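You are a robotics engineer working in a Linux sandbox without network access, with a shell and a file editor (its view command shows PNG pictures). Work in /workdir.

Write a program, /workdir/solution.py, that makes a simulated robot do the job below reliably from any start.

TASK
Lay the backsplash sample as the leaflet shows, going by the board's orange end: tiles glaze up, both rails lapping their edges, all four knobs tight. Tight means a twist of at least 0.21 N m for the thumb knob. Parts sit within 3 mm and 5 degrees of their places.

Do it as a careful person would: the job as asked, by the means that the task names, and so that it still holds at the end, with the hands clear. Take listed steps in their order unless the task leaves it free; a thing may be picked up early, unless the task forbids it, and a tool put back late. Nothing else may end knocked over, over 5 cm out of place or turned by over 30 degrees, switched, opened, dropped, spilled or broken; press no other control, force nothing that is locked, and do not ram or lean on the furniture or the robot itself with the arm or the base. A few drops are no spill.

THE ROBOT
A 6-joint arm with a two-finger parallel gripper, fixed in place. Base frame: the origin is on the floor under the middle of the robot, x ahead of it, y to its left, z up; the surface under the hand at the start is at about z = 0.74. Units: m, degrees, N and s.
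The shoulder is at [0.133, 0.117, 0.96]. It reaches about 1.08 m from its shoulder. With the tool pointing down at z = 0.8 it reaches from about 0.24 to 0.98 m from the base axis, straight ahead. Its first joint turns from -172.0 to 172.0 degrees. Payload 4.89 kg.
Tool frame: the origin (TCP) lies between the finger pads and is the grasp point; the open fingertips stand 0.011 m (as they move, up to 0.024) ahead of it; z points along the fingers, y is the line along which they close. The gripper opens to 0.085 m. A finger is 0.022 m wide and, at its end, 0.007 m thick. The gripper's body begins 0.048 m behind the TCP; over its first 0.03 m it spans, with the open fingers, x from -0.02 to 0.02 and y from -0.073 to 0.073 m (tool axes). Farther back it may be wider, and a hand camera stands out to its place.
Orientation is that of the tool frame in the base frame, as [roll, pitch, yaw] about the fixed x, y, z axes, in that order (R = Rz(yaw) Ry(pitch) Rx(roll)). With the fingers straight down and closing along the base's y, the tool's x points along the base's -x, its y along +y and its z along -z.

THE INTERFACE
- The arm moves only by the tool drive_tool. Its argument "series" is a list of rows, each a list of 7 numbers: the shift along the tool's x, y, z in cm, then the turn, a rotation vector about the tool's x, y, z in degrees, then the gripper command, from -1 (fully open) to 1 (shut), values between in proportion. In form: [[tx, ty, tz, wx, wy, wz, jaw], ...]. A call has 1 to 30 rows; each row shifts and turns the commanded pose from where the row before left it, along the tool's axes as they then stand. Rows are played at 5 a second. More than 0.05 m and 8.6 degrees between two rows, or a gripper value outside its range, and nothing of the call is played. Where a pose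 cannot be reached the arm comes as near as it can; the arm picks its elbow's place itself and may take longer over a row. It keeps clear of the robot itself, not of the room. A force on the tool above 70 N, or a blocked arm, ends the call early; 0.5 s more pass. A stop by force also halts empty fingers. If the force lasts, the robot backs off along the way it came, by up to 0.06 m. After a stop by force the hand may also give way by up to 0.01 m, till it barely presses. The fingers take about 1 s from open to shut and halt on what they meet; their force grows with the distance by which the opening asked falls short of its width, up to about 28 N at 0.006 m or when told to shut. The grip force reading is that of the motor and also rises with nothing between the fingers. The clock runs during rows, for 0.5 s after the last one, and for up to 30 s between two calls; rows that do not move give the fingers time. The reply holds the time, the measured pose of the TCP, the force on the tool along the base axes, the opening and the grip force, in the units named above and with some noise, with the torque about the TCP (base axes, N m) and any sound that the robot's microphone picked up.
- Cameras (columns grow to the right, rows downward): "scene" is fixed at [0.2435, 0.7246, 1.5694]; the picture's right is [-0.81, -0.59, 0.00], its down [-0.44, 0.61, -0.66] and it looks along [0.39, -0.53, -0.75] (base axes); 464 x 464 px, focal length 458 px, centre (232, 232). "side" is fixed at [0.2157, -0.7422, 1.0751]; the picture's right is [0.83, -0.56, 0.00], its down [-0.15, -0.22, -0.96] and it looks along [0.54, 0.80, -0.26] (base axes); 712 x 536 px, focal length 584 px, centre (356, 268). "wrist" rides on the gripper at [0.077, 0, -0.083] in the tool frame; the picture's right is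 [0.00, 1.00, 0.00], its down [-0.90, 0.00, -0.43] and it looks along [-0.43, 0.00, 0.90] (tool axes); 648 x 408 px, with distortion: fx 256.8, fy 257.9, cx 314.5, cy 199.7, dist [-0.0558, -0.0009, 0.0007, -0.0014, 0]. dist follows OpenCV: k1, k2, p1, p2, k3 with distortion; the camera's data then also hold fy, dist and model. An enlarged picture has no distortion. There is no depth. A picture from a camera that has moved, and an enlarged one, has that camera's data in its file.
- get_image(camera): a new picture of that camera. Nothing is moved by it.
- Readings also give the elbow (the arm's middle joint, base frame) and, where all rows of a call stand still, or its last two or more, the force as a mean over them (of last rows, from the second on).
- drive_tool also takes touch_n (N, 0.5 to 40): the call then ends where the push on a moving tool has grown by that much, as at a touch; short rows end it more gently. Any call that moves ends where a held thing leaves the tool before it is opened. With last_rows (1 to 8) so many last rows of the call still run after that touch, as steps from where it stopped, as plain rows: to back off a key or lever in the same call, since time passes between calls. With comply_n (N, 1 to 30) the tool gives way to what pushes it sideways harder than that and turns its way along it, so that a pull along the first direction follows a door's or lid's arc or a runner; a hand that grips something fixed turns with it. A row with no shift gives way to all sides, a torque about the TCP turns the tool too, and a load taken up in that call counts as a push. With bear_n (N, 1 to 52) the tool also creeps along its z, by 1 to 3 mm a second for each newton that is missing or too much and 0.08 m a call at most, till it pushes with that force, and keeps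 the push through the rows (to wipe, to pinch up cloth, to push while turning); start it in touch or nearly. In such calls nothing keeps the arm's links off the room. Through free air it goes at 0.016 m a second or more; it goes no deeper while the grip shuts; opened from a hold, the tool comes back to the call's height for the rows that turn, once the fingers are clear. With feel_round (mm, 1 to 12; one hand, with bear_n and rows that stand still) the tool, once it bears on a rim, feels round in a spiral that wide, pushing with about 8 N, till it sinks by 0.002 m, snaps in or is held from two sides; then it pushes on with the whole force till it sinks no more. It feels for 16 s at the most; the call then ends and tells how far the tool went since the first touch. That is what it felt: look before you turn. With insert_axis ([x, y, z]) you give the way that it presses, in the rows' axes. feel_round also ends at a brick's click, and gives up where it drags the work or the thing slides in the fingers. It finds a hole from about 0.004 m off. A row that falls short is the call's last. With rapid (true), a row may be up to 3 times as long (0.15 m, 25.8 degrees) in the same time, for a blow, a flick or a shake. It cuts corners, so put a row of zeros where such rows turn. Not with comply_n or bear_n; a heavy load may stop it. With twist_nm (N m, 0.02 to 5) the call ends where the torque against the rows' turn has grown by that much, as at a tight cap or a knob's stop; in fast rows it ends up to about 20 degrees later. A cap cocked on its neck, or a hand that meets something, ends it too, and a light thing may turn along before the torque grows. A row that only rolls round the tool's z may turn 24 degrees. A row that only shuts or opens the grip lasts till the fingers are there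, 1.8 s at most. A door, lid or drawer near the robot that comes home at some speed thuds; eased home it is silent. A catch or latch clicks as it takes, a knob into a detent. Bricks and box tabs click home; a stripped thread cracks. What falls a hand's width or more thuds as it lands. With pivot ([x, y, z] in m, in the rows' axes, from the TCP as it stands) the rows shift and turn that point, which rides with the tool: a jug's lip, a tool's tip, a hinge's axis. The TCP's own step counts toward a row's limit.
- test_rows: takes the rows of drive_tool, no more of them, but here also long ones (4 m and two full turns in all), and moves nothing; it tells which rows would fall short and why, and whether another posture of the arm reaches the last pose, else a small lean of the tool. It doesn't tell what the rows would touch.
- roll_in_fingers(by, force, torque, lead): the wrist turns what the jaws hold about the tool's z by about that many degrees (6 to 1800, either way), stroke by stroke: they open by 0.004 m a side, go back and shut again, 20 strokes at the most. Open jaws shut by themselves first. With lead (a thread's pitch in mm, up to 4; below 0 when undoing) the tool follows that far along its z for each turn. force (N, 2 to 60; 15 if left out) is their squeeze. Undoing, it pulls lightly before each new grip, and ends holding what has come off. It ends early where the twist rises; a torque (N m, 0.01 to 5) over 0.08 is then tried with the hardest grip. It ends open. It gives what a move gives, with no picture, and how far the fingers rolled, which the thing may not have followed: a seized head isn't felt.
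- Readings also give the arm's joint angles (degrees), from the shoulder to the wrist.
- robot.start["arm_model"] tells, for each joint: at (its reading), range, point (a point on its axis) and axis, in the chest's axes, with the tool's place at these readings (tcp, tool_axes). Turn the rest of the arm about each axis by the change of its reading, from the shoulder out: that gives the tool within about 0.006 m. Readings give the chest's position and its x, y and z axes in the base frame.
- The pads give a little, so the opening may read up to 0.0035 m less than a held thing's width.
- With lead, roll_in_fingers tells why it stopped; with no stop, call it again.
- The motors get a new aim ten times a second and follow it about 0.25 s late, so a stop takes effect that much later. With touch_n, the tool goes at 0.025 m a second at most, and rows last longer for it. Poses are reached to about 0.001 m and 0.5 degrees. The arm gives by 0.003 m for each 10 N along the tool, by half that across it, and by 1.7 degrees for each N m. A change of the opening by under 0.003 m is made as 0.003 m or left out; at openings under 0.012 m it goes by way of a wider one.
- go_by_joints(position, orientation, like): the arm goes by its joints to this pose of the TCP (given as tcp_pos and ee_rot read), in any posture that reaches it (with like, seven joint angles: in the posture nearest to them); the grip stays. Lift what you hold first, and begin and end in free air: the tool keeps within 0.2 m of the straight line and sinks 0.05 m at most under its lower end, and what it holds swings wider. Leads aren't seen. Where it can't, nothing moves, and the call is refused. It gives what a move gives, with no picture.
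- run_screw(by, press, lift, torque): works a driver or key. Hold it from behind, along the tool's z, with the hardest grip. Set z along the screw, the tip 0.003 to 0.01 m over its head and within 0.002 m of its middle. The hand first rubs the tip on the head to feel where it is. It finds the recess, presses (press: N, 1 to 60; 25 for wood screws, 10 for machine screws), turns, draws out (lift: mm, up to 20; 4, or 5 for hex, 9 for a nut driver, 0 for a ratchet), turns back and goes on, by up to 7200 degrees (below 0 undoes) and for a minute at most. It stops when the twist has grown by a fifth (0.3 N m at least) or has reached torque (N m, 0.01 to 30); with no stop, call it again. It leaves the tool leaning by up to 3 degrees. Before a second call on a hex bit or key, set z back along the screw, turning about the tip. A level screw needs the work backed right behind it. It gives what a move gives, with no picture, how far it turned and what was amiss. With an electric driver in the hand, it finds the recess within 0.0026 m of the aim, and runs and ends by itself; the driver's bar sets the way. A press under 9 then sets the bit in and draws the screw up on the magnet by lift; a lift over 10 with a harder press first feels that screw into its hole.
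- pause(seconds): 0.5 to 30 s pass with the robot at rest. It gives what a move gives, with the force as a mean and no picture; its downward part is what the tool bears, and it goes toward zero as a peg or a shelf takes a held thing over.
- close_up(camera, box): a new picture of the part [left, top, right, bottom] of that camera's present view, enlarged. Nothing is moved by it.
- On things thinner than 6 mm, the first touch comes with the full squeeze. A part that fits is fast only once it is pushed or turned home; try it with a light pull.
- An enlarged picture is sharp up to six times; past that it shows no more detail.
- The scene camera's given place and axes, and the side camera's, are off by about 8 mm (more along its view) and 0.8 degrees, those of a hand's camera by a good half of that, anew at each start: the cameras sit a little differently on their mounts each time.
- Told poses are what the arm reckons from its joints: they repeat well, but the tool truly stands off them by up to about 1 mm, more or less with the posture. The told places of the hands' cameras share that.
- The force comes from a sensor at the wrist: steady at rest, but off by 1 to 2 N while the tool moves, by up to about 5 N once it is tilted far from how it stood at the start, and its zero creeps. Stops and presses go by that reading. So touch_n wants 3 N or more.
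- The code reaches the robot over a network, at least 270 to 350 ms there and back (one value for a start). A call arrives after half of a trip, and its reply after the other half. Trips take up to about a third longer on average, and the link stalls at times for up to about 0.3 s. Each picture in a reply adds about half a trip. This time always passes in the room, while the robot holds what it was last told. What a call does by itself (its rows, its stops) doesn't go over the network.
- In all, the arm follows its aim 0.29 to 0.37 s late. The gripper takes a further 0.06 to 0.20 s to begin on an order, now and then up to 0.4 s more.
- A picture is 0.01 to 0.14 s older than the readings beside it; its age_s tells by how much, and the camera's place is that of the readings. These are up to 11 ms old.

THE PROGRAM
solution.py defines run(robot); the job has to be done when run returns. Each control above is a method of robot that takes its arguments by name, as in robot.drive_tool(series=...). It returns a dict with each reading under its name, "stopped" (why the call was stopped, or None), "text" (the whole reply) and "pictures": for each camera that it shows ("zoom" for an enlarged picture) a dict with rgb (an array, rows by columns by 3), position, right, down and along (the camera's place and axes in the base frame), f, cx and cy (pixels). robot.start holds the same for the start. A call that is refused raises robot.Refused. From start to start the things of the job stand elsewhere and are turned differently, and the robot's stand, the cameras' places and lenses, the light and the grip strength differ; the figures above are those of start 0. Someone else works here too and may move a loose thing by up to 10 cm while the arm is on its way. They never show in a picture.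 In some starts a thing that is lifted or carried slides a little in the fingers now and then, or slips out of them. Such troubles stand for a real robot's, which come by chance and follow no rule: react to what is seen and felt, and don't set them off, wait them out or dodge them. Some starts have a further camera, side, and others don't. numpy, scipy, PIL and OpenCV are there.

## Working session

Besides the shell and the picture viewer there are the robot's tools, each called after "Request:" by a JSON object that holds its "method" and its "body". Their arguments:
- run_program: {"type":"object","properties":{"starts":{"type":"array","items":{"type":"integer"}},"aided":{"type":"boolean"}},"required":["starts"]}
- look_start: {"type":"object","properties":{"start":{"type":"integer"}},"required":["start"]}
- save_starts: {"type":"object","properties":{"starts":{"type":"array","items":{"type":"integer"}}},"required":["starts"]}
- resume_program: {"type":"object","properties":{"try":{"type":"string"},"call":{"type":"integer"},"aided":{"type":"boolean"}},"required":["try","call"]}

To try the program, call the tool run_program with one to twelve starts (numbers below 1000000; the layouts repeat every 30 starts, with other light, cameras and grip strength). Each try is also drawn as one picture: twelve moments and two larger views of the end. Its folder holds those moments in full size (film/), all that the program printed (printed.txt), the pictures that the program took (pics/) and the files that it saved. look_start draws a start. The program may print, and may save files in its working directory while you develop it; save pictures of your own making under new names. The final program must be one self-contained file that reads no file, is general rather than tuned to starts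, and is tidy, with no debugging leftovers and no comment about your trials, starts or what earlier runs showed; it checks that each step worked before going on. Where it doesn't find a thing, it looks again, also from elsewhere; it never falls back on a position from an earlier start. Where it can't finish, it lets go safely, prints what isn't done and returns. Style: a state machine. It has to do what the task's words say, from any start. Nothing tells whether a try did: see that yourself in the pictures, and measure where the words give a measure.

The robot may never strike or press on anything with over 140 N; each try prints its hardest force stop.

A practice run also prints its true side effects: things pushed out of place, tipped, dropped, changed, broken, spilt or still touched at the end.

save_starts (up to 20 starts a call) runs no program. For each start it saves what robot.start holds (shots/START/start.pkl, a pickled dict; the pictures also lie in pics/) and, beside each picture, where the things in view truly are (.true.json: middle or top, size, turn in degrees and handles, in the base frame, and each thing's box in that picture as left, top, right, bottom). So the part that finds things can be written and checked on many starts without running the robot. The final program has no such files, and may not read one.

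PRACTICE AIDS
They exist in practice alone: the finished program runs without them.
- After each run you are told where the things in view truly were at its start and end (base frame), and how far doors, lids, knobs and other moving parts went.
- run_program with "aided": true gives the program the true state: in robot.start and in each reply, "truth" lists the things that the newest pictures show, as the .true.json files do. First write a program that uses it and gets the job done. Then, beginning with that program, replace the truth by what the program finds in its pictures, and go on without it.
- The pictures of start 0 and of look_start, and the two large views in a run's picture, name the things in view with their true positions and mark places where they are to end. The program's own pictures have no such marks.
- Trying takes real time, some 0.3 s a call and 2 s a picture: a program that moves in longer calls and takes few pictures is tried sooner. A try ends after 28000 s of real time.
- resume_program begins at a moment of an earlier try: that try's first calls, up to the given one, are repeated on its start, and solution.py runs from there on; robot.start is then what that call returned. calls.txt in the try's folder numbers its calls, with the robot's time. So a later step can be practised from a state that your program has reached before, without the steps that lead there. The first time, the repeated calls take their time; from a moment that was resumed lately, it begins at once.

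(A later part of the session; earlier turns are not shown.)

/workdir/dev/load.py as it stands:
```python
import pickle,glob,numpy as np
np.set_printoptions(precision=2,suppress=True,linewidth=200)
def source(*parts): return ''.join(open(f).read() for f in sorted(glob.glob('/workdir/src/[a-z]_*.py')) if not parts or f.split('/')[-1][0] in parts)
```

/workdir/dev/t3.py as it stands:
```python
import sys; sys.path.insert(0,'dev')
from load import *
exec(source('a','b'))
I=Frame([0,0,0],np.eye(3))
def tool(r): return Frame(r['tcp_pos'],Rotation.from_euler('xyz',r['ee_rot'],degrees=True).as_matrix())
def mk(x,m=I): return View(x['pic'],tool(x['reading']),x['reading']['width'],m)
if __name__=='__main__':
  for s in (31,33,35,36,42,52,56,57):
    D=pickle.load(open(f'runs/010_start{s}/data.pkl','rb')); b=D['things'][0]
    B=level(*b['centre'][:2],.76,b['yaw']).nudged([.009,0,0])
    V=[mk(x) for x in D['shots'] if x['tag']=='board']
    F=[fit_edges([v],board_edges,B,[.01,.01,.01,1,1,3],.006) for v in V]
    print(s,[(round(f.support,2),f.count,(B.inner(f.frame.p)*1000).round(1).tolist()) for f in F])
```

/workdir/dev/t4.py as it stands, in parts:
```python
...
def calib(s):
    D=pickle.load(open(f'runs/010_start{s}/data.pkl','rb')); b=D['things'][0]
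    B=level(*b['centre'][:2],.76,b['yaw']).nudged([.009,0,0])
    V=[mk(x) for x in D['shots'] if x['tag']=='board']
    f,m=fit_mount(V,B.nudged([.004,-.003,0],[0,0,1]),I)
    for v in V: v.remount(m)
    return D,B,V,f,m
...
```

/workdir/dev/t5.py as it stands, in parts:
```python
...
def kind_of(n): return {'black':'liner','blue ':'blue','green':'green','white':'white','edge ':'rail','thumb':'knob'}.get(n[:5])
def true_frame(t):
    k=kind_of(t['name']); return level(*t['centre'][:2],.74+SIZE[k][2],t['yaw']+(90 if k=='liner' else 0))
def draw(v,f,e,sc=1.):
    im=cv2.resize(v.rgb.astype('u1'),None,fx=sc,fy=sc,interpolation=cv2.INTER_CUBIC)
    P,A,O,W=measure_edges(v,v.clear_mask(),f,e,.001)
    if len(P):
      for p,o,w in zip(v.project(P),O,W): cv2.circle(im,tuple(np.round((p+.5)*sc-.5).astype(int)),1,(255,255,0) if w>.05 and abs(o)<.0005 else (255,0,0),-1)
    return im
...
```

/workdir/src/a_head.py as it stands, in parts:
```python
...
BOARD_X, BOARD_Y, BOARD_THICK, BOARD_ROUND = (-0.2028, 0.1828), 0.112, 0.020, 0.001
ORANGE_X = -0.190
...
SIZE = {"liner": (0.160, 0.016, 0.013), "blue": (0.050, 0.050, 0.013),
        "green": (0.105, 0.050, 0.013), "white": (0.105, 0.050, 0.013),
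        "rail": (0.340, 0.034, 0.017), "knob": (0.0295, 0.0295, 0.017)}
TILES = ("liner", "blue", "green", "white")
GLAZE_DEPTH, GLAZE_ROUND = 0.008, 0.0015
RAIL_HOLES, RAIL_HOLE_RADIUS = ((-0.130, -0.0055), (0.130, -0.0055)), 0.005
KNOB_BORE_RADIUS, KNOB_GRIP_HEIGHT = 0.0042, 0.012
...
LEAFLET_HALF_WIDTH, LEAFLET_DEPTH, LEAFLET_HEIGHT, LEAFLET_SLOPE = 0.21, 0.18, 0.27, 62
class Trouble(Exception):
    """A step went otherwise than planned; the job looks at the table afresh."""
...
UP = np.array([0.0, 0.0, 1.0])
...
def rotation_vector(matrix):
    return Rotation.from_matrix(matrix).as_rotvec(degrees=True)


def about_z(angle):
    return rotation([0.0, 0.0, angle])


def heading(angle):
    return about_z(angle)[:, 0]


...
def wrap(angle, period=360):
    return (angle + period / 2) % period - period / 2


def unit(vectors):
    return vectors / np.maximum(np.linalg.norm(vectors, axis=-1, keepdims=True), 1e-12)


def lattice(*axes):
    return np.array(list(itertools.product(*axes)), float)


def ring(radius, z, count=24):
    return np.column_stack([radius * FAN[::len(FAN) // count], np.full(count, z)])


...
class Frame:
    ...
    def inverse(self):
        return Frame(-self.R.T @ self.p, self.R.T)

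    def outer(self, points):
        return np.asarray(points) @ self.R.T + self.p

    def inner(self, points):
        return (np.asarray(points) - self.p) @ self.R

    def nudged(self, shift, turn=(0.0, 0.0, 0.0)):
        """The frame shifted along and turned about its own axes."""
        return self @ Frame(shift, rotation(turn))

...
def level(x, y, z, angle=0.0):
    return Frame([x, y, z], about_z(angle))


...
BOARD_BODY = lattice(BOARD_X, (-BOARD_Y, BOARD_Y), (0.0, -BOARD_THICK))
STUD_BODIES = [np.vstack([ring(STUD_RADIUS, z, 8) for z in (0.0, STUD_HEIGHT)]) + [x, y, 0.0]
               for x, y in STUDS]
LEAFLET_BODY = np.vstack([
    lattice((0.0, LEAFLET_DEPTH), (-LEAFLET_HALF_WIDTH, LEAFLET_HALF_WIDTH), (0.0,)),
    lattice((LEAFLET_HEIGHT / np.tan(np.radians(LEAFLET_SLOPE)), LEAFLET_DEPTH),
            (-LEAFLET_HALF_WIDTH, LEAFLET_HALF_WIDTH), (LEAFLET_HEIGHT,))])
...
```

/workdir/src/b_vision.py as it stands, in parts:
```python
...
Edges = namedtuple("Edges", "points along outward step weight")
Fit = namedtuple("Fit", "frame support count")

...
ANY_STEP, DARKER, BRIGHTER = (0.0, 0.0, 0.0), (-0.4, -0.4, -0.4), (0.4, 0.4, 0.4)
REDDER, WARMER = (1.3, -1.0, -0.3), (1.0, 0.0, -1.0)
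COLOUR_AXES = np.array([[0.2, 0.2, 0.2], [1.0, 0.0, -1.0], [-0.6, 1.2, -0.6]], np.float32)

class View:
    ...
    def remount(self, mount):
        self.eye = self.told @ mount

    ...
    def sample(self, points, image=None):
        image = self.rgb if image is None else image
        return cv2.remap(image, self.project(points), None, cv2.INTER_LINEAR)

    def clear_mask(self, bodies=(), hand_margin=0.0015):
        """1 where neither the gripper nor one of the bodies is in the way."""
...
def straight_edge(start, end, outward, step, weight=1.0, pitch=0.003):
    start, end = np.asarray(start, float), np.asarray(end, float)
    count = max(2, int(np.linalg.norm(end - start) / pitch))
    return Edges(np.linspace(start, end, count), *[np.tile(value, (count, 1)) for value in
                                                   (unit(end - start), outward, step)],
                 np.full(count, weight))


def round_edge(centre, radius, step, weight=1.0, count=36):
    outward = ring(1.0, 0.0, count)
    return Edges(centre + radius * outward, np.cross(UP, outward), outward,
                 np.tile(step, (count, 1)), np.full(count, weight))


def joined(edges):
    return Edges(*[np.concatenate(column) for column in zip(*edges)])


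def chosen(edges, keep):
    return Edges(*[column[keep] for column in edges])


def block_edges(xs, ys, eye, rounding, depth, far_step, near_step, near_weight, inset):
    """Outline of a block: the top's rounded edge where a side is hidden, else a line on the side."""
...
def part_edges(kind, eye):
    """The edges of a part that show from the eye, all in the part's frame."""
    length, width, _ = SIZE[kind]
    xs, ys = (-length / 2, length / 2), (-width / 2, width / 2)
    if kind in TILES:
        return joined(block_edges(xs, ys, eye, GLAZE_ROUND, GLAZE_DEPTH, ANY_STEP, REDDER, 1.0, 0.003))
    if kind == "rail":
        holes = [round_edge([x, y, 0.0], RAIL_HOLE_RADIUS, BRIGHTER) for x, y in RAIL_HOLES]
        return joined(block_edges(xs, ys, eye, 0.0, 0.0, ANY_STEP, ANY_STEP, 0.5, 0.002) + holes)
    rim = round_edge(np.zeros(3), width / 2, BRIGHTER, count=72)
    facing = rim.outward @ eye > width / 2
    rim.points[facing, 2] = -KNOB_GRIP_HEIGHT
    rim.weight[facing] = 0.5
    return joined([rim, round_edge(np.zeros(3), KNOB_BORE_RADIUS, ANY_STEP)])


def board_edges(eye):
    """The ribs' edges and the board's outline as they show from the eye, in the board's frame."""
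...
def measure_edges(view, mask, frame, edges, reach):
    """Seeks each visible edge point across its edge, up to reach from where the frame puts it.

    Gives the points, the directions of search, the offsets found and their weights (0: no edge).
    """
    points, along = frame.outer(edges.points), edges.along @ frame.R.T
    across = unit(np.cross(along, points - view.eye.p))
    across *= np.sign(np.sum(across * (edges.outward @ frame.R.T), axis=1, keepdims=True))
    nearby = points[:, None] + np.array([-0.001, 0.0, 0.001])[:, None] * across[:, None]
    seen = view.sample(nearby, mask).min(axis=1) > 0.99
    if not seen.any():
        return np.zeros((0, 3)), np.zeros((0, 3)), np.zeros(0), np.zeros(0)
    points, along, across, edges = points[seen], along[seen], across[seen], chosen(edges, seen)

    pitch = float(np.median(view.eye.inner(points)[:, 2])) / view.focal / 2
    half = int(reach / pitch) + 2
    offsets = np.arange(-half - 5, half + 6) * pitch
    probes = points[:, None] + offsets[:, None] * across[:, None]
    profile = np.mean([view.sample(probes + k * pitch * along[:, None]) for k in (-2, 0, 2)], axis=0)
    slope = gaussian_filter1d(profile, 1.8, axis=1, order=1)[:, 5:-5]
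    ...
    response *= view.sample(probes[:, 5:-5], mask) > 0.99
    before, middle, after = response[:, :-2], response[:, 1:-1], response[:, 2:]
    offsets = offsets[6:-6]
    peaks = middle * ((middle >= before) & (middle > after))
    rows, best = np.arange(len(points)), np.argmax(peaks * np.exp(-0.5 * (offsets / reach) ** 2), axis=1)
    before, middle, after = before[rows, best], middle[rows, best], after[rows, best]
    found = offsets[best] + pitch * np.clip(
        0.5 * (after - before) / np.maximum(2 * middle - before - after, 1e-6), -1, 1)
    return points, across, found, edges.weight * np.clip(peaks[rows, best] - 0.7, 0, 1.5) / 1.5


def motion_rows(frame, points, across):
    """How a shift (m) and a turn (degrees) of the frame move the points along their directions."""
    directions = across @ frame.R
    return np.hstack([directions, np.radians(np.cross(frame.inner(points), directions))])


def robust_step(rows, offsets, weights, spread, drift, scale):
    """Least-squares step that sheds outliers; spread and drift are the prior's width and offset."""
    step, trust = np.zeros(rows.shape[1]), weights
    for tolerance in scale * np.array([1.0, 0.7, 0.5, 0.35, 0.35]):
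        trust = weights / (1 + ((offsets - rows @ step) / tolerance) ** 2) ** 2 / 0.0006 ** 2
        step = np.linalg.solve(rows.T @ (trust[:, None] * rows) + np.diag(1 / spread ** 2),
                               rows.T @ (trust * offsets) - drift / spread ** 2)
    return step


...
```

View /tmp/m.png

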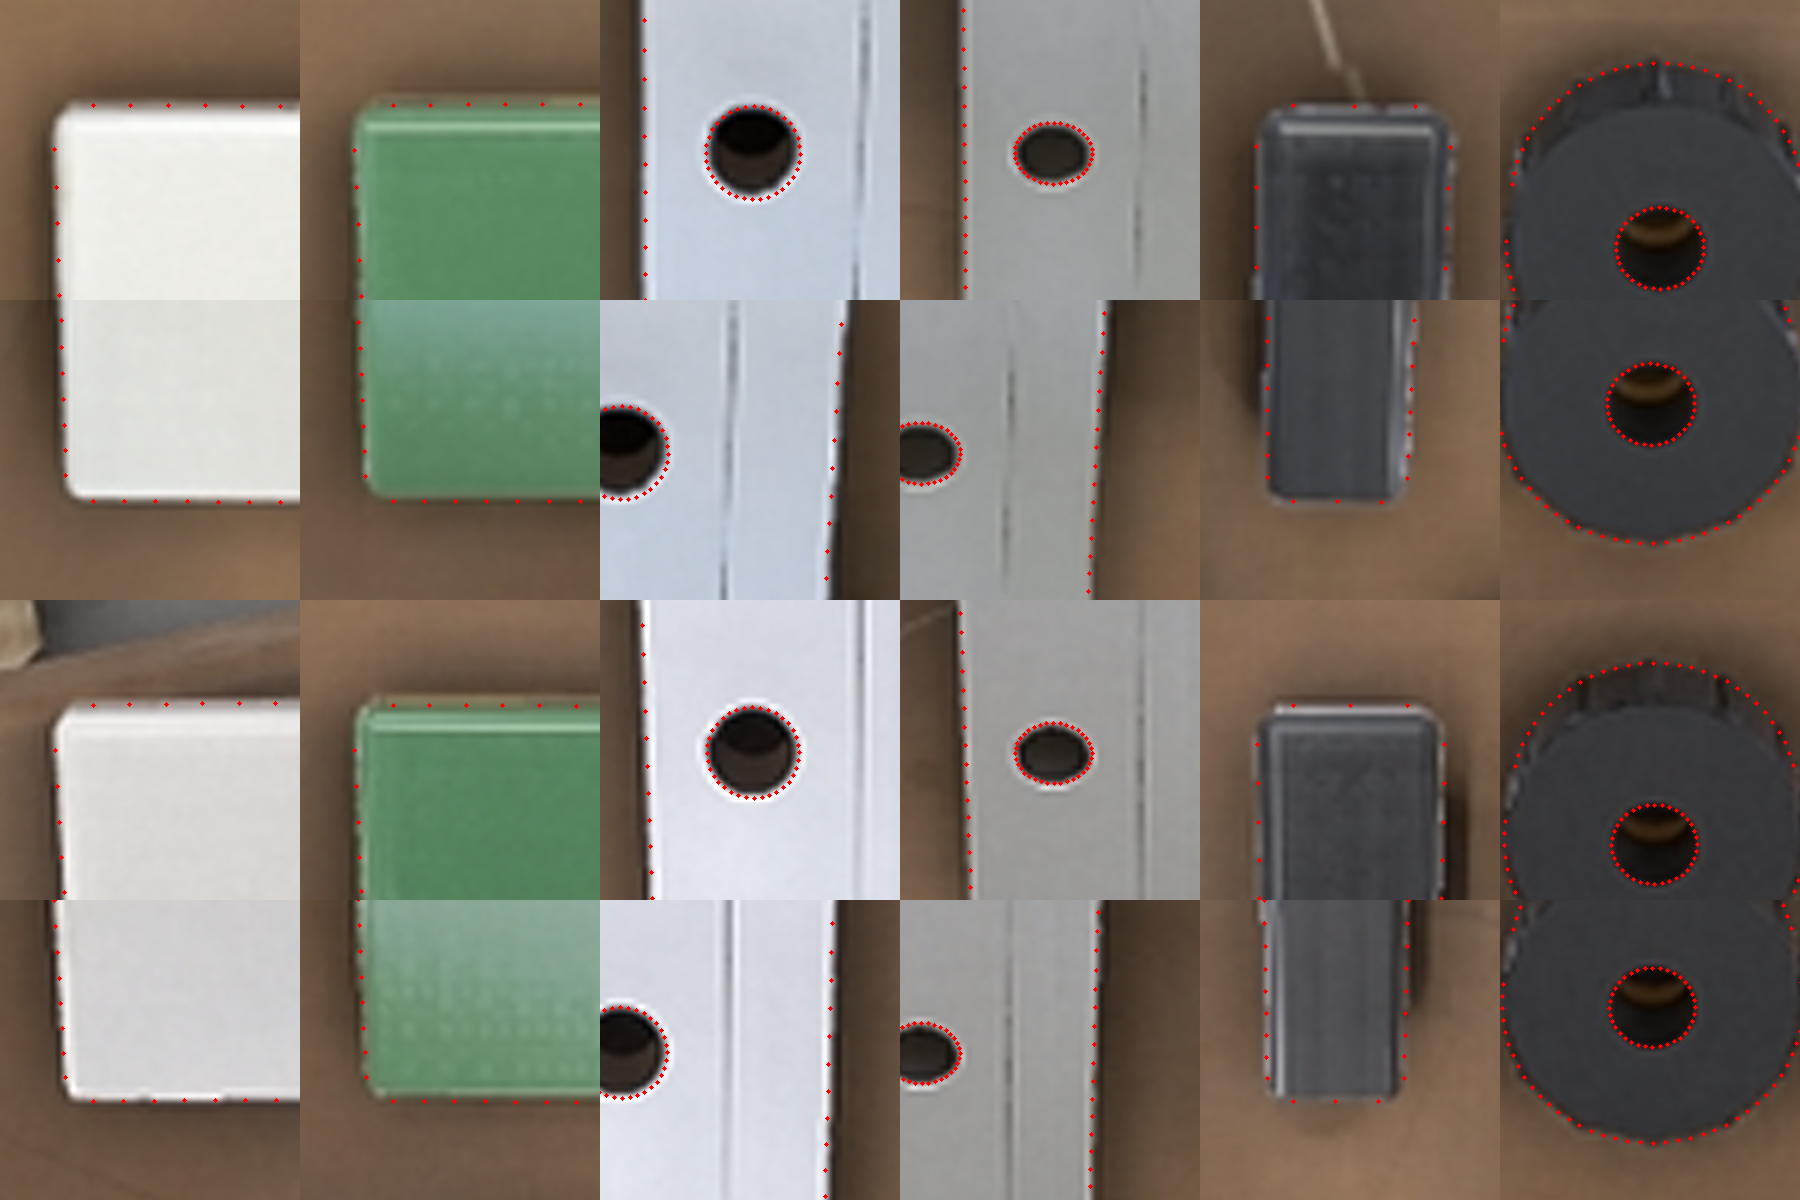

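```bash
cd /workdir && python - <<'E'
s=open('src/b_vision.py').read()
s=s.replace("np.full(count, weight))","np.full(count, weight / count))")
s=s.replace("""    rim = round_edge(np.zeros(3), width / 2, BRIGHTER, count=72)""","""    rim = round_edge(np.zeros(3), width / 2, BRIGHTER, 2.0, 72)""")
s=s.replace("rim.weight[facing] = 0.5","rim.weight[facing] *= 0.3")
s=s.replace("round_edge(np.zeros(3), KNOB_BORE_RADIUS, ANY_STEP)","round_edge(np.zeros(3), KNOB_BORE_RADIUS, ANY_STEP, 2.0)")
s=s.replace("RAIL_HOLE_RADIUS, BRIGHTER)","RAIL_HOLE_RADIUS - BLOOM, BRIGHTER, 2.0)")
s=s.replace("""    xs, ys = (-length / 2, length / 2), (-width / 2, width / 2)
""","""    half_width = width / 2 + (BLOOM if kind in ("liner", "rail") else 0.0)
    xs, ys = (-length / 2, length / 2), (-half_width, half_width)
""")
s=s.replace("""COLOUR_AXES =""","""BLOOM = 0.0002  # by this much a shiny edge seems to stand out
EDGE_NOISE = 0.00015
COLOUR_AXES =""")
s=s.replace("/ 0.0006 ** 2","/ EDGE_NOISE ** 2")
s=s.replace("""Fit = namedtuple""","""Found = namedtuple("Found", "points across offsets weight strength")
Fit = namedtuple""")
s=s.replace('''    """Seeks each visible edge point across its edge, up to reach from where the frame puts it.

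    Gives the points, the directions of search, the offsets found and their weights (0: no edge).
    """''','''    """Seeks each visible edge point across its edge, up to reach from where the frame puts it."""''')
s=s.replace("return np.zeros((0, 3)), np.zeros((0, 3)), np.zeros(0), np.zeros(0)","return Found(points[seen], across[seen], *np.zeros((3, 0)))")
s=s.replace("return points, across, found, edges.weight * np.clip(peaks[rows, best] - 0.7, 0, 1.5) / 1.5","return Found(points, across, found, edges.weight, np.clip((peaks[rows, best] - 0.7) / 1.5, 0, 1))")
s=s.replace('''def joined(edges):
    return Edges(*[np.concatenate(column) for column in zip(*edges)])''','''def joined(tables):
    return type(tables[0])(*[np.concatenate(column) for column in zip(*tables)])''')
s=s[:s.index("def robust_step")]+'''def robust_step(rows, found, spread, drift, scale):
    """Least-squares step that sheds outliers; spread and drift are the prior's width and offset."""
    step = np.zeros(rows.shape[1])
    for tolerance in scale * np.array([1.0, 0.7, 0.5, 0.4, 0.4]):
        misfit = (found.offsets - rows @ step) / tolerance
        trust = found.weight * found.strength / (1 + misfit ** 2) ** 2 / EDGE_NOISE ** 2
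        step = np.linalg.solve(rows.T @ (trust[:, None] * rows) + np.diag(1 / spread ** 2),
                               rows.T @ (trust * found.offsets) - drift / spread ** 2)
    in_place = (found.strength > 0.1) & (abs(found.offsets - rows @ step) < 0.0006)
    return step, float(np.average(in_place, weights=found.weight))


def fit_edges(views, model, guess, spread, reach, covers=()):
    """Fits a model's pose to its edges in the views.

    spread says how far the pose may stray from the guess, along and about each of its axes.
    The fit's support is the share of the visible edges that were found in their place.
    """
    masks = [view.clear_mask(covers) for view in views]
    frame, spread = guess, np.array(spread, float)
    for span in (reach, reach, (reach + 0.0012) / 2, (reach + 0.0036) / 4, 0.0012, 0.0012):
        found = joined([measure_edges(view, mask, frame, model(frame.inner(view.eye.p)), span)
                        for view, mask in zip(views, masks)])
        if len(found.points) < 10:
            return Fit(guess, 0.0)
        moved = guess.inverse() @ frame
        step, support = robust_step(motion_rows(frame, found), found, spread,
                                    np.concatenate([moved.p, rotation_vector(moved.R)]), span)
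        frame = frame.nudged(step[:3], step[3:])
    return Fit(frame, support)


def fit_part(views, kind, guess, spread, reach, covers=()):
    return fit_edges(views, lambda eye: part_edges(kind, eye), guess, spread, reach, covers)


def fit_mount(views, board, mount):
    """Fits the board's pose and the camera's mount together, to views from several sides."""
    spread = np.array([0.01, 0.01, 1e-6, 1e-4, 1e-4, 2.0, 0.01, 0.01, 0.01, 1.0, 1.0, 1.0])
    for span in (0.016, 0.012, 0.008, 0.004, 0.002, 0.0012, 0.0012):
        finds, rows = [], []
        for view in views:
            view.remount(mount)
            mask = view.clear_mask([board.outer(stud) for stud in STUD_BODIES])
            finds.append(measure_edges(view, mask, board, board_edges(board.inner(view.eye.p)), span))
            rows.append(np.hstack([motion_rows(board, finds[-1]), -motion_rows(view.eye, finds[-1])]))
        drift = np.concatenate([np.zeros(6), mount.p, rotation_vector(mount.R)])
        step, support = robust_step(np.vstack(rows), joined(finds), spread, drift, span)
        board, mount = board.nudged(step[:3], step[3:6]), mount.nudged(step[6:9], step[9:])
    return Fit(board, support), mount


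'''
s=s.replace('"frame support count"','"frame support"')
s=s.replace('''def motion_rows(frame, points, across):
    """How a shift (m) and a turn (degrees) of the frame move the points along their directions."""
    directions = across @ frame.R
    return np.hstack([directions, np.radians(np.cross(frame.inner(points), directions))])''','''def motion_rows(frame, found):
    """How a shift and a turn of the frame move the edge points across their edges."""
    across = found.across @ frame.R
    return np.hstack([across, np.radians(np.cross(frame.inner(found.points), across))])''')
open('src/b_vision.py','w').write(s)
s=open('src/a_head.py').read()
s=s.replace("0.008, 0.0015","0.008, 0.0025")
open('src/a_head.py','w').write(s)
E
sed -i -E 's/P,A,O,W=measure_edges/P,A,O,_,W=measure_edges/' dev/t[456].py; sed -i '/^  L=ims/,$d' dev/t5.py; python dev/t5.py | awk 'NR<=4 || (NR>9&&NR<=13) || (NR>18&&NR<=24)|| (NR>28&&NR<=42) || NR>47'
cat > src/c_map.py <<'E'
# ---------------------------------------------------------------------------------------------
# The map of the table
# ---------------------------------------------------------------------------------------------

TABLE_COLOUR = np.array([150.0, 116.0, 84.0], np.float32)
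MAP_CORNER, MAP_SHAPE, MAP_PITCH = np.array([0.30, -0.80]), (500, 880), 0.002


def ramp(values, low, high):
    return np.clip((values - low) / (high - low), 0, 1).astype(np.float32)


def largest_patch(mask):
    count, labels, stats, _ = cv2.connectedComponentsWithStats(mask.astype(np.uint8))
    return labels == 1 + np.argmax(stats[1:, cv2.CC_STAT_AREA]) if count > 1 else mask > 0


class Mosaic:
    """The views seen from straight above on the plane at height z, sorted into colours.

    Each cell takes the median of the views, which rids it of the glaze's highlights.
    """

    def __init__(self, views, z, covers=()):
        self.z = z
        cells = np.moveaxis(np.indices(MAP_SHAPE), 0, -1) * MAP_PITCH + MAP_CORNER
        points = np.dstack([cells, np.full(MAP_SHAPE, z)])
        colours, weights = [], []
        for view in views:
            colour = view.sample(points)
            steepness = unit(view.eye.p - points)[..., 2]
            seen = (view.sample(points, view.clear_mask(covers, 0.006)) > 0.99) & (steepness > 0.5)
            red, green, blue = np.moveaxis(colour, -1, 0)
            wood = seen & (red - blue > 0.25 * red) & (abs(green - (red + blue) / 2) < 0.2 * (red - blue))
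            if wood.sum() > 2000:
                colours.append(colour * TABLE_COLOUR / np.median(colour[wood], axis=0))
                weights.append((seen * steepness ** 4).astype(np.float32))
        if not colours:
            raise Trouble("the table doesn't show in the pictures")
        colours, weights = np.array(colours), np.array(weights)
        order = np.argsort(colours.sum(axis=-1), axis=0)
        piled = np.cumsum(np.take_along_axis(weights, order, axis=0), axis=0)
        median = np.take_along_axis(order, (piled < piled[-1] / 2).sum(axis=0)[None], axis=0)
        self.colour = np.take_along_axis(colours, median[..., None], axis=0)[0]
        self.colour[piled[-1] == 0] = 0
        self.like = {name: layer * (piled[-1] > 0) for name, layer in self.sorted_colours().items()}

    def sorted_colours(self):
        red, green, blue = np.moveaxis(self.colour, -1, 0)
        total = red + green + blue + 1
        light, warm, leafy = total / TABLE_COLOUR.sum(), (red - blue) / total, (green - red) / total
        grey = ramp(warm, 0.14, 0.09) * ramp(warm, -0.2, -0.12) * ramp(leafy, 0.08, 0.04)
        dark = ramp(light, 1.0, 0.8) * grey
        return {"table": ramp(abs(warm - 0.19), 0.06, 0.04) * ramp(abs(light - 1), 0.35, 0.25),
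                "orange": ramp(warm, 0.27, 0.33) * ramp(light, 0.9, 1.0),
                "green": ramp(leafy, 0.02, 0.06) * ramp((green - blue) / total, 0.0, 0.04),
                "blue": ramp(warm, -0.08, -0.16), "white": ramp(light, 1.35, 1.6) * grey,
                "rail": ramp(light, 0.85, 1.05) * grey, "grey": grey, "liner": dark, "knob": dark}

    @staticmethod
    def places(mask, stride=1):
        return np.argwhere(mask[::stride, ::stride]) * stride * MAP_PITCH + MAP_CORNER

    @staticmethod
    def look_up(layer, centres, angle, points):
        """The layer's values under the points, for each centre that they are laid out about."""
        places = centres[:, None] + np.asarray(points)[:, :2] @ about_z(angle)[:2, :2].T
        cells = np.rint((places - MAP_CORNER) / MAP_PITCH).astype(int)
        return layer[np.clip(cells[..., 0], 0, MAP_SHAPE[0] - 1), np.clip(cells[..., 1], 0, MAP_SHAPE[1] - 1)]

    def best_match(self, layer, centres, angles, inside, outside):
        """Score, centre and angle at which the layer is most present inside and absent outside."""
        best = (0.0, None, None)
        for angle in angles if len(centres) else ():
            scores = (self.look_up(layer, centres, angle, inside).mean(axis=1)
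                      - self.look_up(layer, centres, angle, outside).mean(axis=1))
            if scores.max() > best[0]:
                best = (scores.max(), centres[np.argmax(scores)], angle)
        return best

    def table_outline(self):
        wood = cv2.morphologyEx(np.uint8(self.like["table"] > 0.5), cv2.MORPH_OPEN, np.ones((15, 15)))
        if not wood.any():
            raise Trouble("the table doesn't show in the pictures")
        return cv2.convexHull(self.places(largest_patch(wood)).astype(np.float32))[:, 0]

    def find_board(self):
        """Place and angle of the board, from its orange end and its outline; None if not seen."""
        orange = self.places(largest_patch(self.like["orange"] > 0.5))
        if len(orange) < 150:
            return None
        centres = orange.mean(axis=0) + lattice(*[np.arange(-0.012, 0.0121, 0.002)] * 2)
        outline = joined(block_edges(BOARD_X, (-BOARD_Y, BOARD_Y), UP, 0.0, 0.0, ANY_STEP, ANY_STEP, 1, 0.01))
        points, outward = outline.points[::2] - [ORANGE_X, 0, 0], outline.outward[::2]
        inside, outside = [np.vstack([points + side * width * outward for width in (0.003, 0.009)])
                           for side in (-1, 1)]
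        solid = 1 - np.maximum(self.like["table"], ramp(-self.like["grey"], -0.5, 0) * (self.colour[..., 0] > self.colour[..., 2] * 1.4) * (1 - self.like["orange"]))
        score, centre, angle = self.best_match(solid, centres, np.arange(0, 360, 1.0), inside, outside)
        return (centre - ORANGE_X * heading(angle)[:2], angle) if score > 0.55 else None

    def find_leaflet(self):
        """Middle and facing of the leaflet's foot; None if not seen."""
        paper = largest_patch(self.like["white"] > 0.5)
        if paper.sum() * MAP_PITCH ** 2 < 0.02:
            return None
        rim = self.places(cv2.morphologyEx(np.uint8(paper), cv2.MORPH_GRADIENT, np.ones((3, 3))) > 0, 2)
        along = np.linspace(-1, 1, 41) * (LEAFLET_HALF_WIDTH - 0.008)
        beside = (-LEAFLET_HALF_WIDTH - 0.012, LEAFLET_HALF_WIDTH + 0.012)
        outside = np.vstack([lattice((-0.005,), along), lattice(np.linspace(0.004, 0.02, 5), beside)])
        score, centre, angle = self.best_match(np.float32(paper), rim, np.arange(-45, 46, 1.0),
                                               lattice((0.005, 0.012), along), outside)
        return (centre, angle) if score > 0.6 else None

    def find_parts(self, kind, allowed):
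        """Scores and poses of what looks like this kind of part, with its middle on allowed cells."""
        length, width, _ = SIZE[kind]
        layer, core = self.like[kind], int(0.6 * width / MAP_PITCH)
        centres = self.places((cv2.blur(layer, (core, core)) > 0.55) & allowed, 1 if width < 0.03 else 2)
        if kind == "knob":
            inside, angles = np.vstack([ring(0.007, 0.0, 8), ring(0.012, 0.0, 16)]), [0.0]
            sides = [round_edge(np.zeros(3), width / 2 + 0.002, ANY_STEP, count=24)]
        else:
            inside = lattice(np.linspace(-1, 1, 12) * (length / 2 - 0.004),
                             np.linspace(-1, 1, 4) * (width / 2 - 0.004))
            angles = np.arange(0, 90 if length == width else 180, 0.3 / length)
            sides = [chosen(side, np.linspace(0, len(side.points) - 1, 6).astype(int)) for side in block_edges(
                (-length / 2, length / 2), (-width / 2, width / 2), UP, 0, 0, ANY_STEP, ANY_STEP, 1, 0.004)]
        outline, matches = joined(sides), []
        for angle in angles:
            fill = self.look_up(layer, centres, angle, inside).mean(axis=1)
            near = centres[fill > 0.7]
            within, beyond = [self.look_up(self.colour, near, angle, outline.points + reach * outline.outward)
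                              for reach in (-0.004, 0.005)]
            contrast = np.linalg.norm((within - beyond) @ COLOUR_AXES.T, axis=-1)
            scores = fill[fill > 0.7] * np.mean(contrast / (contrast + 15), axis=1)
            matches += [(score, *centre, angle) for score, centre in zip(scores, near) if score > 0.45]
        found, matches = [], np.array(sorted(matches, reverse=True)).reshape(-1, 4)
        while len(matches):
            score, x, y, angle = matches[0]
            frame = level(x, y, self.z, angle)
            found.append((score, self.lip_side(frame) if kind == "rail" else frame))
            local = abs(frame.inner(matches[:, 1:] * [1, 1, 0]))
            matches = matches[(local[:, 0] > length / 2 + 0.4 * width) | (local[:, 1] > 0.85 * width)]
        return found

    def lip_side(self, frame):
        """A rail's pose turned so that its holes are where the picture is darkest."""
        spots = np.array([(x + slide, y) for x, y in RAIL_HOLES for slide in np.arange(-0.008, 0.009, 0.002)])
        light = [self.look_up(self.colour, frame.p[None, :2], frame.angle + turn, spots).mean()
                 for turn in (0, 180)]
        return frame if light[0] <= light[1] else frame.nudged(np.zeros(3), 180 * UP)


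E
cat > dev/t7.py <<'E'
import sys; sys.path.insert(0,'dev')
from t5 import *
import t3
exec(source('c'))
for s in (31,33,35,36,42,52,56,57):
    D,B,V,f,m=calib(s); t=time.time()
    vs=[mk(x) for x in D['shots'][:8]]
    M=Mosaic(vs,.76); b=M.find_board(); 
    print(s,'board',(b[0]-f.frame.p[:2])*1000,round(wrap(b[1]-f.frame.angle),1),end=' ')
    for v in vs: v.remount(m)
    M=Mosaic(vs,.74); lf=M.find_leaflet(); print('leaf',lf,end=' ')
    L=level(*lf[0],.74,lf[1]); M=Mosaic(vs,.754,[L.outer(LEAFLET_BODY)]); T=M.table_outline(); print('table',T.min(0),T.max(0))
    allowed=np.zeros(MAP_SHAPE,'u1'); cell=lambda P: cv2.convexHull(np.rint((P[:,:2]-MAP_CORNER)/MAP_PITCH).astype('i4')[:,::-1].copy())
    cv2.fillConvexPoly(allowed,cell(T),1); cv2.fillConvexPoly(allowed,cell(f.frame.outer(BOARD_BODY)),0)
    for k in SIZE:
        out=[]
        for sc,fr in M.find_parts(k,allowed>0):
            tr=min([true_frame(t) for t in D['things'] if kind_of(t['name'])==k],key=lambda q:np.linalg.norm(q.p-fr.p))
            out.append('%.2f:%.0f/%.0f'%(sc,np.linalg.norm((tr.p-fr.p)[:2])*1000,wrap(tr.angle-fr.angle,{'blue':90,'knob':.1,'rail':360}.get(k,180))))
        print('  ',k,*out,end='')
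    print('  t',round(time.time()-t,1))
E
python dev/t7.py
```

```text
white
[[31.    0.    1.    0.4   1.12 -1.39  1.    0.13 -0.02  0.38  0.21  0.83 -0.  ]
 [33.    0.    1.    0.13 -0.06 -0.39  1.   -0.03 -0.02  0.58 -0.06  0.63  0.01]
 [35.    0.    1.    0.37 -0.49  0.37  1.   -0.11 -0.02  0.5   0.1  -1.03 -0.01]
green
[[31.    0.    1.   -0.67 -0.33 -0.91  1.    0.04  0.05  0.66 -0.61 -0.71  0.02]
 [33.    0.    1.   -0.16 -0.65  0.44  1.    0.02  0.02  1.03 -0.18 -1.24  0.03]
 [35.    0.    1.    0.39 -0.48  0.38  1.    0.11 -0.01  0.66  0.17  1.22 -0.02]
rail
[[31.    0.    0.86  0.13 -1.32 -0.13  0.86  0.3  -0.05 -0.6   0.44  0.03 -0.01]
 [31.    0.    0.85  0.05 -1.22 -0.1   0.85  0.42 -0.05 -0.85  0.31 -0.06 -0.01]
 [33.    0.    1.   -0.03 -0.3  -0.41  1.    0.19  0.   -0.36  0.26 -0.02 -0.  ]
 [33.    0.    0.99  0.14 -0.15 -0.15  1.   -0.15 -0.01 -0.22  0.32 -0.1   0.  ]
 [35.    0.    0.93  0.38  0.36  0.15  0.99  0.18 -0.   -0.13  0.35  0.16 -0.01]
liner
[[31.    0.    1.    0.11 -0.6  -0.37  1.    0.12  0.03  0.8  -0.51 -0.22 -0.01]
 [33.    0.    1.   -0.17 -0.06 -0.28  1.   -0.15 -0.08  1.73  0.5   0.83  0.01]
 [35.    0.    0.99  0.62  0.49  0.36  0.99 -0.5  -0.01 -0.01  0.27 -0.51 -0.  ]
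 [36.    0.    0.83  2.19  0.13  1.21  0.86 -0.14  0.92  1.95  0.25 -1.32 -1.01]
 [42.    0.    0.97  0.74 -0.11 -0.1   0.97  0.3  -0.01  0.02  0.26  0.43 -0.  ]
 [52.    0.    0.95  0.93  0.47 -0.58  0.95  0.2  -0.2   0.63  2.4   0.72 -0.06]
 [56.    0.    0.81 -0.98  0.89  0.02  0.97 -0.12  0.08  0.8  -1.31 -0.3  -0.  ]
 [57.    0.    1.   -0.82 -0.24  0.05  1.   -0.12  0.    0.7  -0.16  0.18  0.  ]]
knob
[[31.    0.    0.99 -0.23 -0.16  1.    0.99  0.1  -0.48  1.19 -0.7  -0.07 -0.  ]
 [31.    0.    0.98 -0.3  -0.79  1.    0.98  0.07 -0.35  0.87 -0.5  -0.2   0.  ]
 [33.    0.    0.98  0.32 -0.63  1.    0.98  0.01  0.03  0.13  0.64 -0.33  0.  ]
 [33.    0.    0.97  0.26 -0.73  1.    0.98  0.43 -0.07  1.11  0.15 -0.97 -0.  ]
('green', 'end', 'low') 112 [-0.2  -0.14 -0.05] 1.0
('green', 'end', 'top') 112 [-0.3  -0.21 -0.07] 1.0
('green', 'side', 'top') 512 [0.03 0.15 0.26] 1.0
('knob', 'bore', 'top') 576 [-0.16 -0.04  0.03] 1.0
('knob', 'rim', 'low') 508 [-0.46  0.06  0.63] 0.95
('knob', 'rim', 'top') 644 [-0.24  0.04  0.44] 0.99
('liner', 'end', 'low') 6 [-0.01  0.07  0.15] 1.0
('liner', 'end', 'top') 42 [-0.16  0.15  0.47] 1.0
('liner', 'side', 'top') 816 [-0.26  0.1   0.38] 1.0
('rail', 'end', 'top') 320 [-0.41 -0.28 -0.11] 1.0
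('rail', 'hole', -1, 0) 320 [-0.15 -0.01  0.11] 1.0
('rail', 'hole', 0, -1) 256 [-0.23 -0.01  0.13] 1.0
('rail', 'hole', 0, 1) 256 [-0.46 -0.22 -0.03] 1.0
('rail', 'hole', 1, 0) 320 [-0.73 -0.31 -0.07] 1.0
('rail', 'side', 'top') 4502 [-0.32  0.05  0.46] 1.0
('white', 'end', 'low') 112 [-0.22 -0.08  0.02] 1.0
('white', 'end', 'top') 112 [-0.18 -0.12  0.02] 1.0
('white', 'side', 'top') 512 [0.04 0.11 0.21] 1.0
31 board [ 0.99 -4.42] 0.1 leaf (array([1.04, 0.05]), np.float64(3.0)) table [ 0.54 -0.19] [1.26 0.72]
   liner 0.74:3/-1   blue 0.85:8/6 0.51:13/-7   green 0.80:4/2 0.78:5/2   white 0.87:3/2 0.87:4/-1   rail 0.80:5/0   knob 0.77:1/-0 0.69:1/-0  t 4.6
33 board [-3.79 10.22] 0.5 leaf (array([0.93, 0.  ]), np.float64(-5.0)) table [ 0.44 -0.64] [1.16 0.77]
   liner 0.75:1/1   blue 0.84:2/-5 0.84:4/-7   green 0.83:1/-2 0.83:1/-2 0.82:2/-1 0.80:1/1   white 0.87:3/-0 0.87:2/2 0.86:2/-1 0.86:1/1 0.46:173/11   rail 0.85:0/0 0.84:3/-0   knob 0.77:256/-0 0.76:1/0 0.72:318/-0 0.71:2/-0  t 5.7
35 board [-9.36 -0.33] -0.4 leaf (array([1.05, 0.1 ]), np.float64(-2.0)) table [ 0.59 -0.69] [1.3  0.73]
   liner 0.76:1/-0 0.45:647/73   blue 0.85:4/0 0.85:3/-7   green 0.82:2/2 0.82:1/-1 0.80:3/-1 0.77:4/-1   white 0.86:1/-2 0.86:1/1 0.85:1/-0 0.85:1/-2   rail 0.83:4/0 0.82:4/0   knob 0.76:1/0 0.74:321/0 0.74:1/0 0.73:202/0  t 5.5
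36 board [ 6.99 -0.67] -0.5 leaf (array([1.07, 0.03]), np.float64(13.0)) table [ 0.59 -0.69] [1.3  0.27]
   liner 0.78:2/1 0.48:734/-85   blue 0.87:3/-3   green 0.80:2/-1 0.78:1/3   white 0.86:2/-2 0.85:2/-2   rail 0.82:1/-0   knob 0.78:0/0 0.78:0/0 0.77:280/0 0.77:261/0  t 4.4
42 board [0.43 2.35] 0.3 leaf (array([ 1.04, -0.1 ]), np.float64(-11.0)) table [ 0.58 -0.27] [1.3  0.67]
   liner 0.74:1/-1   blue 0.85:3/3   green 0.81:1/-0 0.78:1/3   white 0.86:1/-1 0.86:1/-0   rail 0.81:2/0 0.47:10/176   knob 0.76:2/0 0.75:2/-0 0.75:264/0 0.74:179/0  t 4.8
52 board [ 4.42 -5.25] 0.4 leaf (array([1.09, 0.11]), np.float64(1.0)) table [ 0.58 -0.64] [1.3  0.82]
   liner 0.68:1/1 0.50:704/-87   blue 0.83:4/0 0.80:8/-15   green 0.80:4/-1 0.76:4/4 0.76:4/1 0.76:1/-1   white 0.86:3/1 0.85:1/2 0.85:1/-1 0.83:5/-0   rail 0.81:4/0 0.79:6/1   knob 0.74:269/0 0.73:3/0 0.67:4/0 0.63:305/0  t 4.7
56 board [  1.87 -10.99] -0.1 leaf (array([ 0.92, -0.04]), np.float64(7.0)) table [ 0.44 -0.64] [1.16 0.81]
   liner 0.57:2/1 0.45:702/-66   blue 0.86:3/1 0.85:4/4   green 0.82:1/0 0.81:3/1 0.80:4/2 0.80:2/0   white 0.87:3/-0 0.87:4/0 0.86:2/1 0.85:4/0 0.45:168/-2   rail 0.84:2/1 0.83:3/0   knob 0.75:2/0 0.73:319/0 0.72:245/0 0.66:2/0  t 5.6
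57 board [-0.24 -1.38] 0.6 leaf (array([ 0.98, -0.  ]), np.float64(-4.0)) table [ 0.49 -0.77] [1.22 0.67]
   liner 0.76:1/1 0.45:730/-59   blue 0.86:5/5 0.82:7/-6   green 0.82:2/3 0.81:3/0 0.79:2/0 0.77:3/2   white 0.86:2/1 0.86:3/-0 0.86:3/0 0.86:4/-1   rail 0.84:3/-0 0.82:2/-0   knob 0.76:1/0 0.74:336/0 0.74:1/0 0.73:268/0  t 5.4
```

```bash
cd /workdir && grep -h -o -i "stopped[^.]*\." runs/00[5-9]*/printed.txt runs/00[5-9]*/calls.txt | sed -E 's/[0-9.]+/N/g' | sort | uniq -c | sort -rn | head; grep -h -i -E "touch|twist|roll" runs/008_start0/printed.txt | cut -c1-420 | head -12; head -c 600 runs/008_start0/calls.txt
```

```text
time_s: 86.6 | tcp_pos: [0.6986, -0.0584, 0.8153] | ee_rot: [-180.0, 0.0, 96.5] | contact_force: [0.1, 0.2, 0.0] | mean force: [0.09, 0.18, -0.04] | wrist_torque: [-0.03, -0.02, 0.0] | width: 0.0444 | finger_force: 0.1 | joint angles: [-17.3, 33.2, 0.0, 98.1, 131.2, 90.0, 66.2] | elbow: [0.284, -0.0621, 1.316] | chest position: [0.0001, 0.0, 0.9597] | chest axes: [[1.0, 0.0, 0.0], [0.0, 1.0, 0.0], [0.0, 0.0, 1.0]] | 
time_s: 118.1 | tcp_pos: [0.6988, -0.0589, 0.8146] | ee_rot: [179.8, 0.0, 97.2] | contact_force: [-0.1, 0.1, -0.4] | mean force: [-0.05, 0.24, -0.18] | wrist_torque: [-0.02, -0.03, -0.01] | width: 0.0444 | finger_force: 0.1 | joint angles: [-17.4, 33.2, 0.0, 98.3, 131.7, 89.9, 65.4] | elbow: [0.2841, -0.063, 1.3161] | chest position: [0.0001, 0.0, 0.9597] | chest axes: [[1.0, 0.0, 0.0], [0.0, 1.0, 0.0], [0.0, 0.0, 1.
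time_s: 185.7 | tcp_pos: [0.6985, -0.0587, 0.8126] | ee_rot: [179.6, 0.4, 7.5] | contact_force: [-0.1, 0.2, 0.2] | mean force: [-0.02, 0.26, 0.14] | wrist_torque: [-0.04, -0.01, -0.02] | width: 0.0444 | finger_force: 0.0 | joint angles: [-17.1, 33.5, 0.0, 98.0, 131.3, 90.5, 155.4] | elbow: [0.286, -0.062, 1.3139] | chest position: [0.0001, 0.0, 0.9597] | chest axes: [[1.0, 0.0, 0.0], [0.0, 1.0, 0.0], [0.0, 0.0, 1.0]]
time_s: 257.5 | tcp_pos: [0.699, -0.0589, 0.8113] | ee_rot: [-179.3, 0.1, 137.8] | contact_force: [0.3, -0.2, 0.2] | mean force: [0.31, -0.03, 0.2] | wrist_torque: [0.03, 0.05, 0.0] | width: 0.0448 | finger_force: 0.2 | joint angles: [-17.1, 33.7, 0.0, 97.9, 131.4, 90.6, 25.1] | elbow: [0.2867, -0.0622, 1.314] | chest position: [0.0001, 0.0, 0.9597] | chest axes: [[1.0, 0.0, 0.0], [0.0, 1.0, 0.0], [0.0, 0.0, 1.0]] | 
1 2.3 s drive_tool
2 3.4 s drive_tool
3 4.8 s drive_tool
4 6.6 s drive_tool
5 10.9 s drive_tool
6 11.2 s get_image
7 12.5 s drive_tool
8 13.7 s drive_tool
9 14.9 s drive_tool
10 16.1 s drive_tool
11 17.3 s drive_tool
12 18.7 s drive_tool
13 19.9 s drive_tool
14 21.1 s drive_tool
15 22.2 s drive_tool
16 23.4 s drive_tool
17 24.6 s drive_tool
18 26.4 s drive_tool
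19 26.7 s get_image
20 30.2 s drive_tool
21 33.6 s drive_tool
22 34.8 s drive_tool
23 35.9 s drive_tool
24 37.1 s drive_tool
25 37.4 s close_up
26 37.9 s close_up
27 38.3 s get_image
28 42.9 s drive_tool
29 43.1 s get_image
30 44.7 s dr
```

```bash
cd /workdir && grep -h -i -E "rolled|stopped|touch" runs/00[4-9]*/printed.txt | sed -E 's/.*chest axes[^|]*\|//' | cut -c1-260 | tail -16; tail -5 runs/008_start0/printed.txt | cut -c400-900
```

```text
touch 0.3 0.0304 0.1 [0.6999, -0.4198, 0.7633] [-0.1, 0.5, 0.8] stopped in row 16: the force on the tool changed by as much as was asked; the commanded pose now lies on the row's line, as far along as the tool got 142.4
touch 0.6 0.0172 0.0 [0.6999, -0.4199, 0.7642] [0.3, -0.1, 0.7] stopped in row 13: the force on the tool changed by as much as was asked; the commanded pose now lies on the row's line, as far along as the tool got 155.1
touch 1 0.0 20.2 [0.7002, -0.4199, 0.7639] [0.7, 0.3, 0.5] stopped in row 15: the force on the tool changed by as much as was asked; the commanded pose now lies on the row's line, as far along as the tool got 168.2
floor 101.9 [ 0.29 -0.68  0.  ] [-0.02  0.2   0.  ] [0.4, 0.2, 0.3] 0.0 21.3 z 0.7837 stopped in row 19: the force on the tool changed by as much 
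rib 108.5 [-0.43 -1.13  0.  ] [-0.02  0.2   0.  ] [0.4, 0.4, 0.6] 0.0 21.0 z 0.7879 stopped in row 15: the force on the tool changed by as much 
rib 115.0 [-0.06 -0.53  0.  ] [-0.02  0.2   0.  ] [0.4, -0.4, 0.7] 0.0 21.8 z 0.7879 stopped in row 15: the force on the tool changed by as much 
floor 122.2 [-0.19 -0.72  0.  ] [-0.02  0.2   0.  ] [0.6, 0.3, 0.5] 0.0 21.3 z 0.7837 stopped in row 19: the force on the tool changed by as much 
rolled 9.4 [ 0.2 -0.2  0. ] [ 0.21  0.08 -0.07] [0.5, 0.1, -0.1] 0.0 21.8 z 0.92 
touch 18.0 [-0.13 -0.38  0.  ] [ 0.04 -0.15 -0.12] [-0.4, 0.0, 1.5] 0.0 21.0 z 0.7784 stopped in row 17: the force on the tool changed by as much 
[] dict_keys(['stopped', 'text', 'time_s', 'tcp_pos', 'ee_rot', 'contact_force', 'mean force', 'wrist_torque', 'width', 'finger_force', 'joint angles', 'elbow', "joints allow a turn about the tool's z of", 'chest position', 'chest axes', 'truth', 'pictures'])
down 42.9 [-0.01  0.07  0.  ] [ 0.1   0.01 -0.1 ] [0.4, 0.0, 0.2] 0.0344 28.2 z 0.7919 stopped in row 18: the force on the tool changed by as much 
down 75.8 [-0.19 -0.36  0.  ] [-0. -0.  0.] [1.1, 0.1, -2.2] 0.0295 27.5 z 0.8156 stopped in row 9: the force on the tool changed by as much a
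 fingers rolled: 90.0 | strokes: 2
 fingers rolled: 360.0 | strokes: 4
 fingers rolled: 990.0 | strokes: 7
 fingers rolled: 740.0 | strokes: 7 | stopped: the twist at the wrist rose to the torque asked for

.0], [0.0, 0.0, 1.0]] | fingers rolled: 990.0 | strokes: 7

, [0.0, 0.0, 1.0]] | fingers rolled: 740.0 | strokes: 7 | stopped: the twist at the wrist rose to the torque asked for
```

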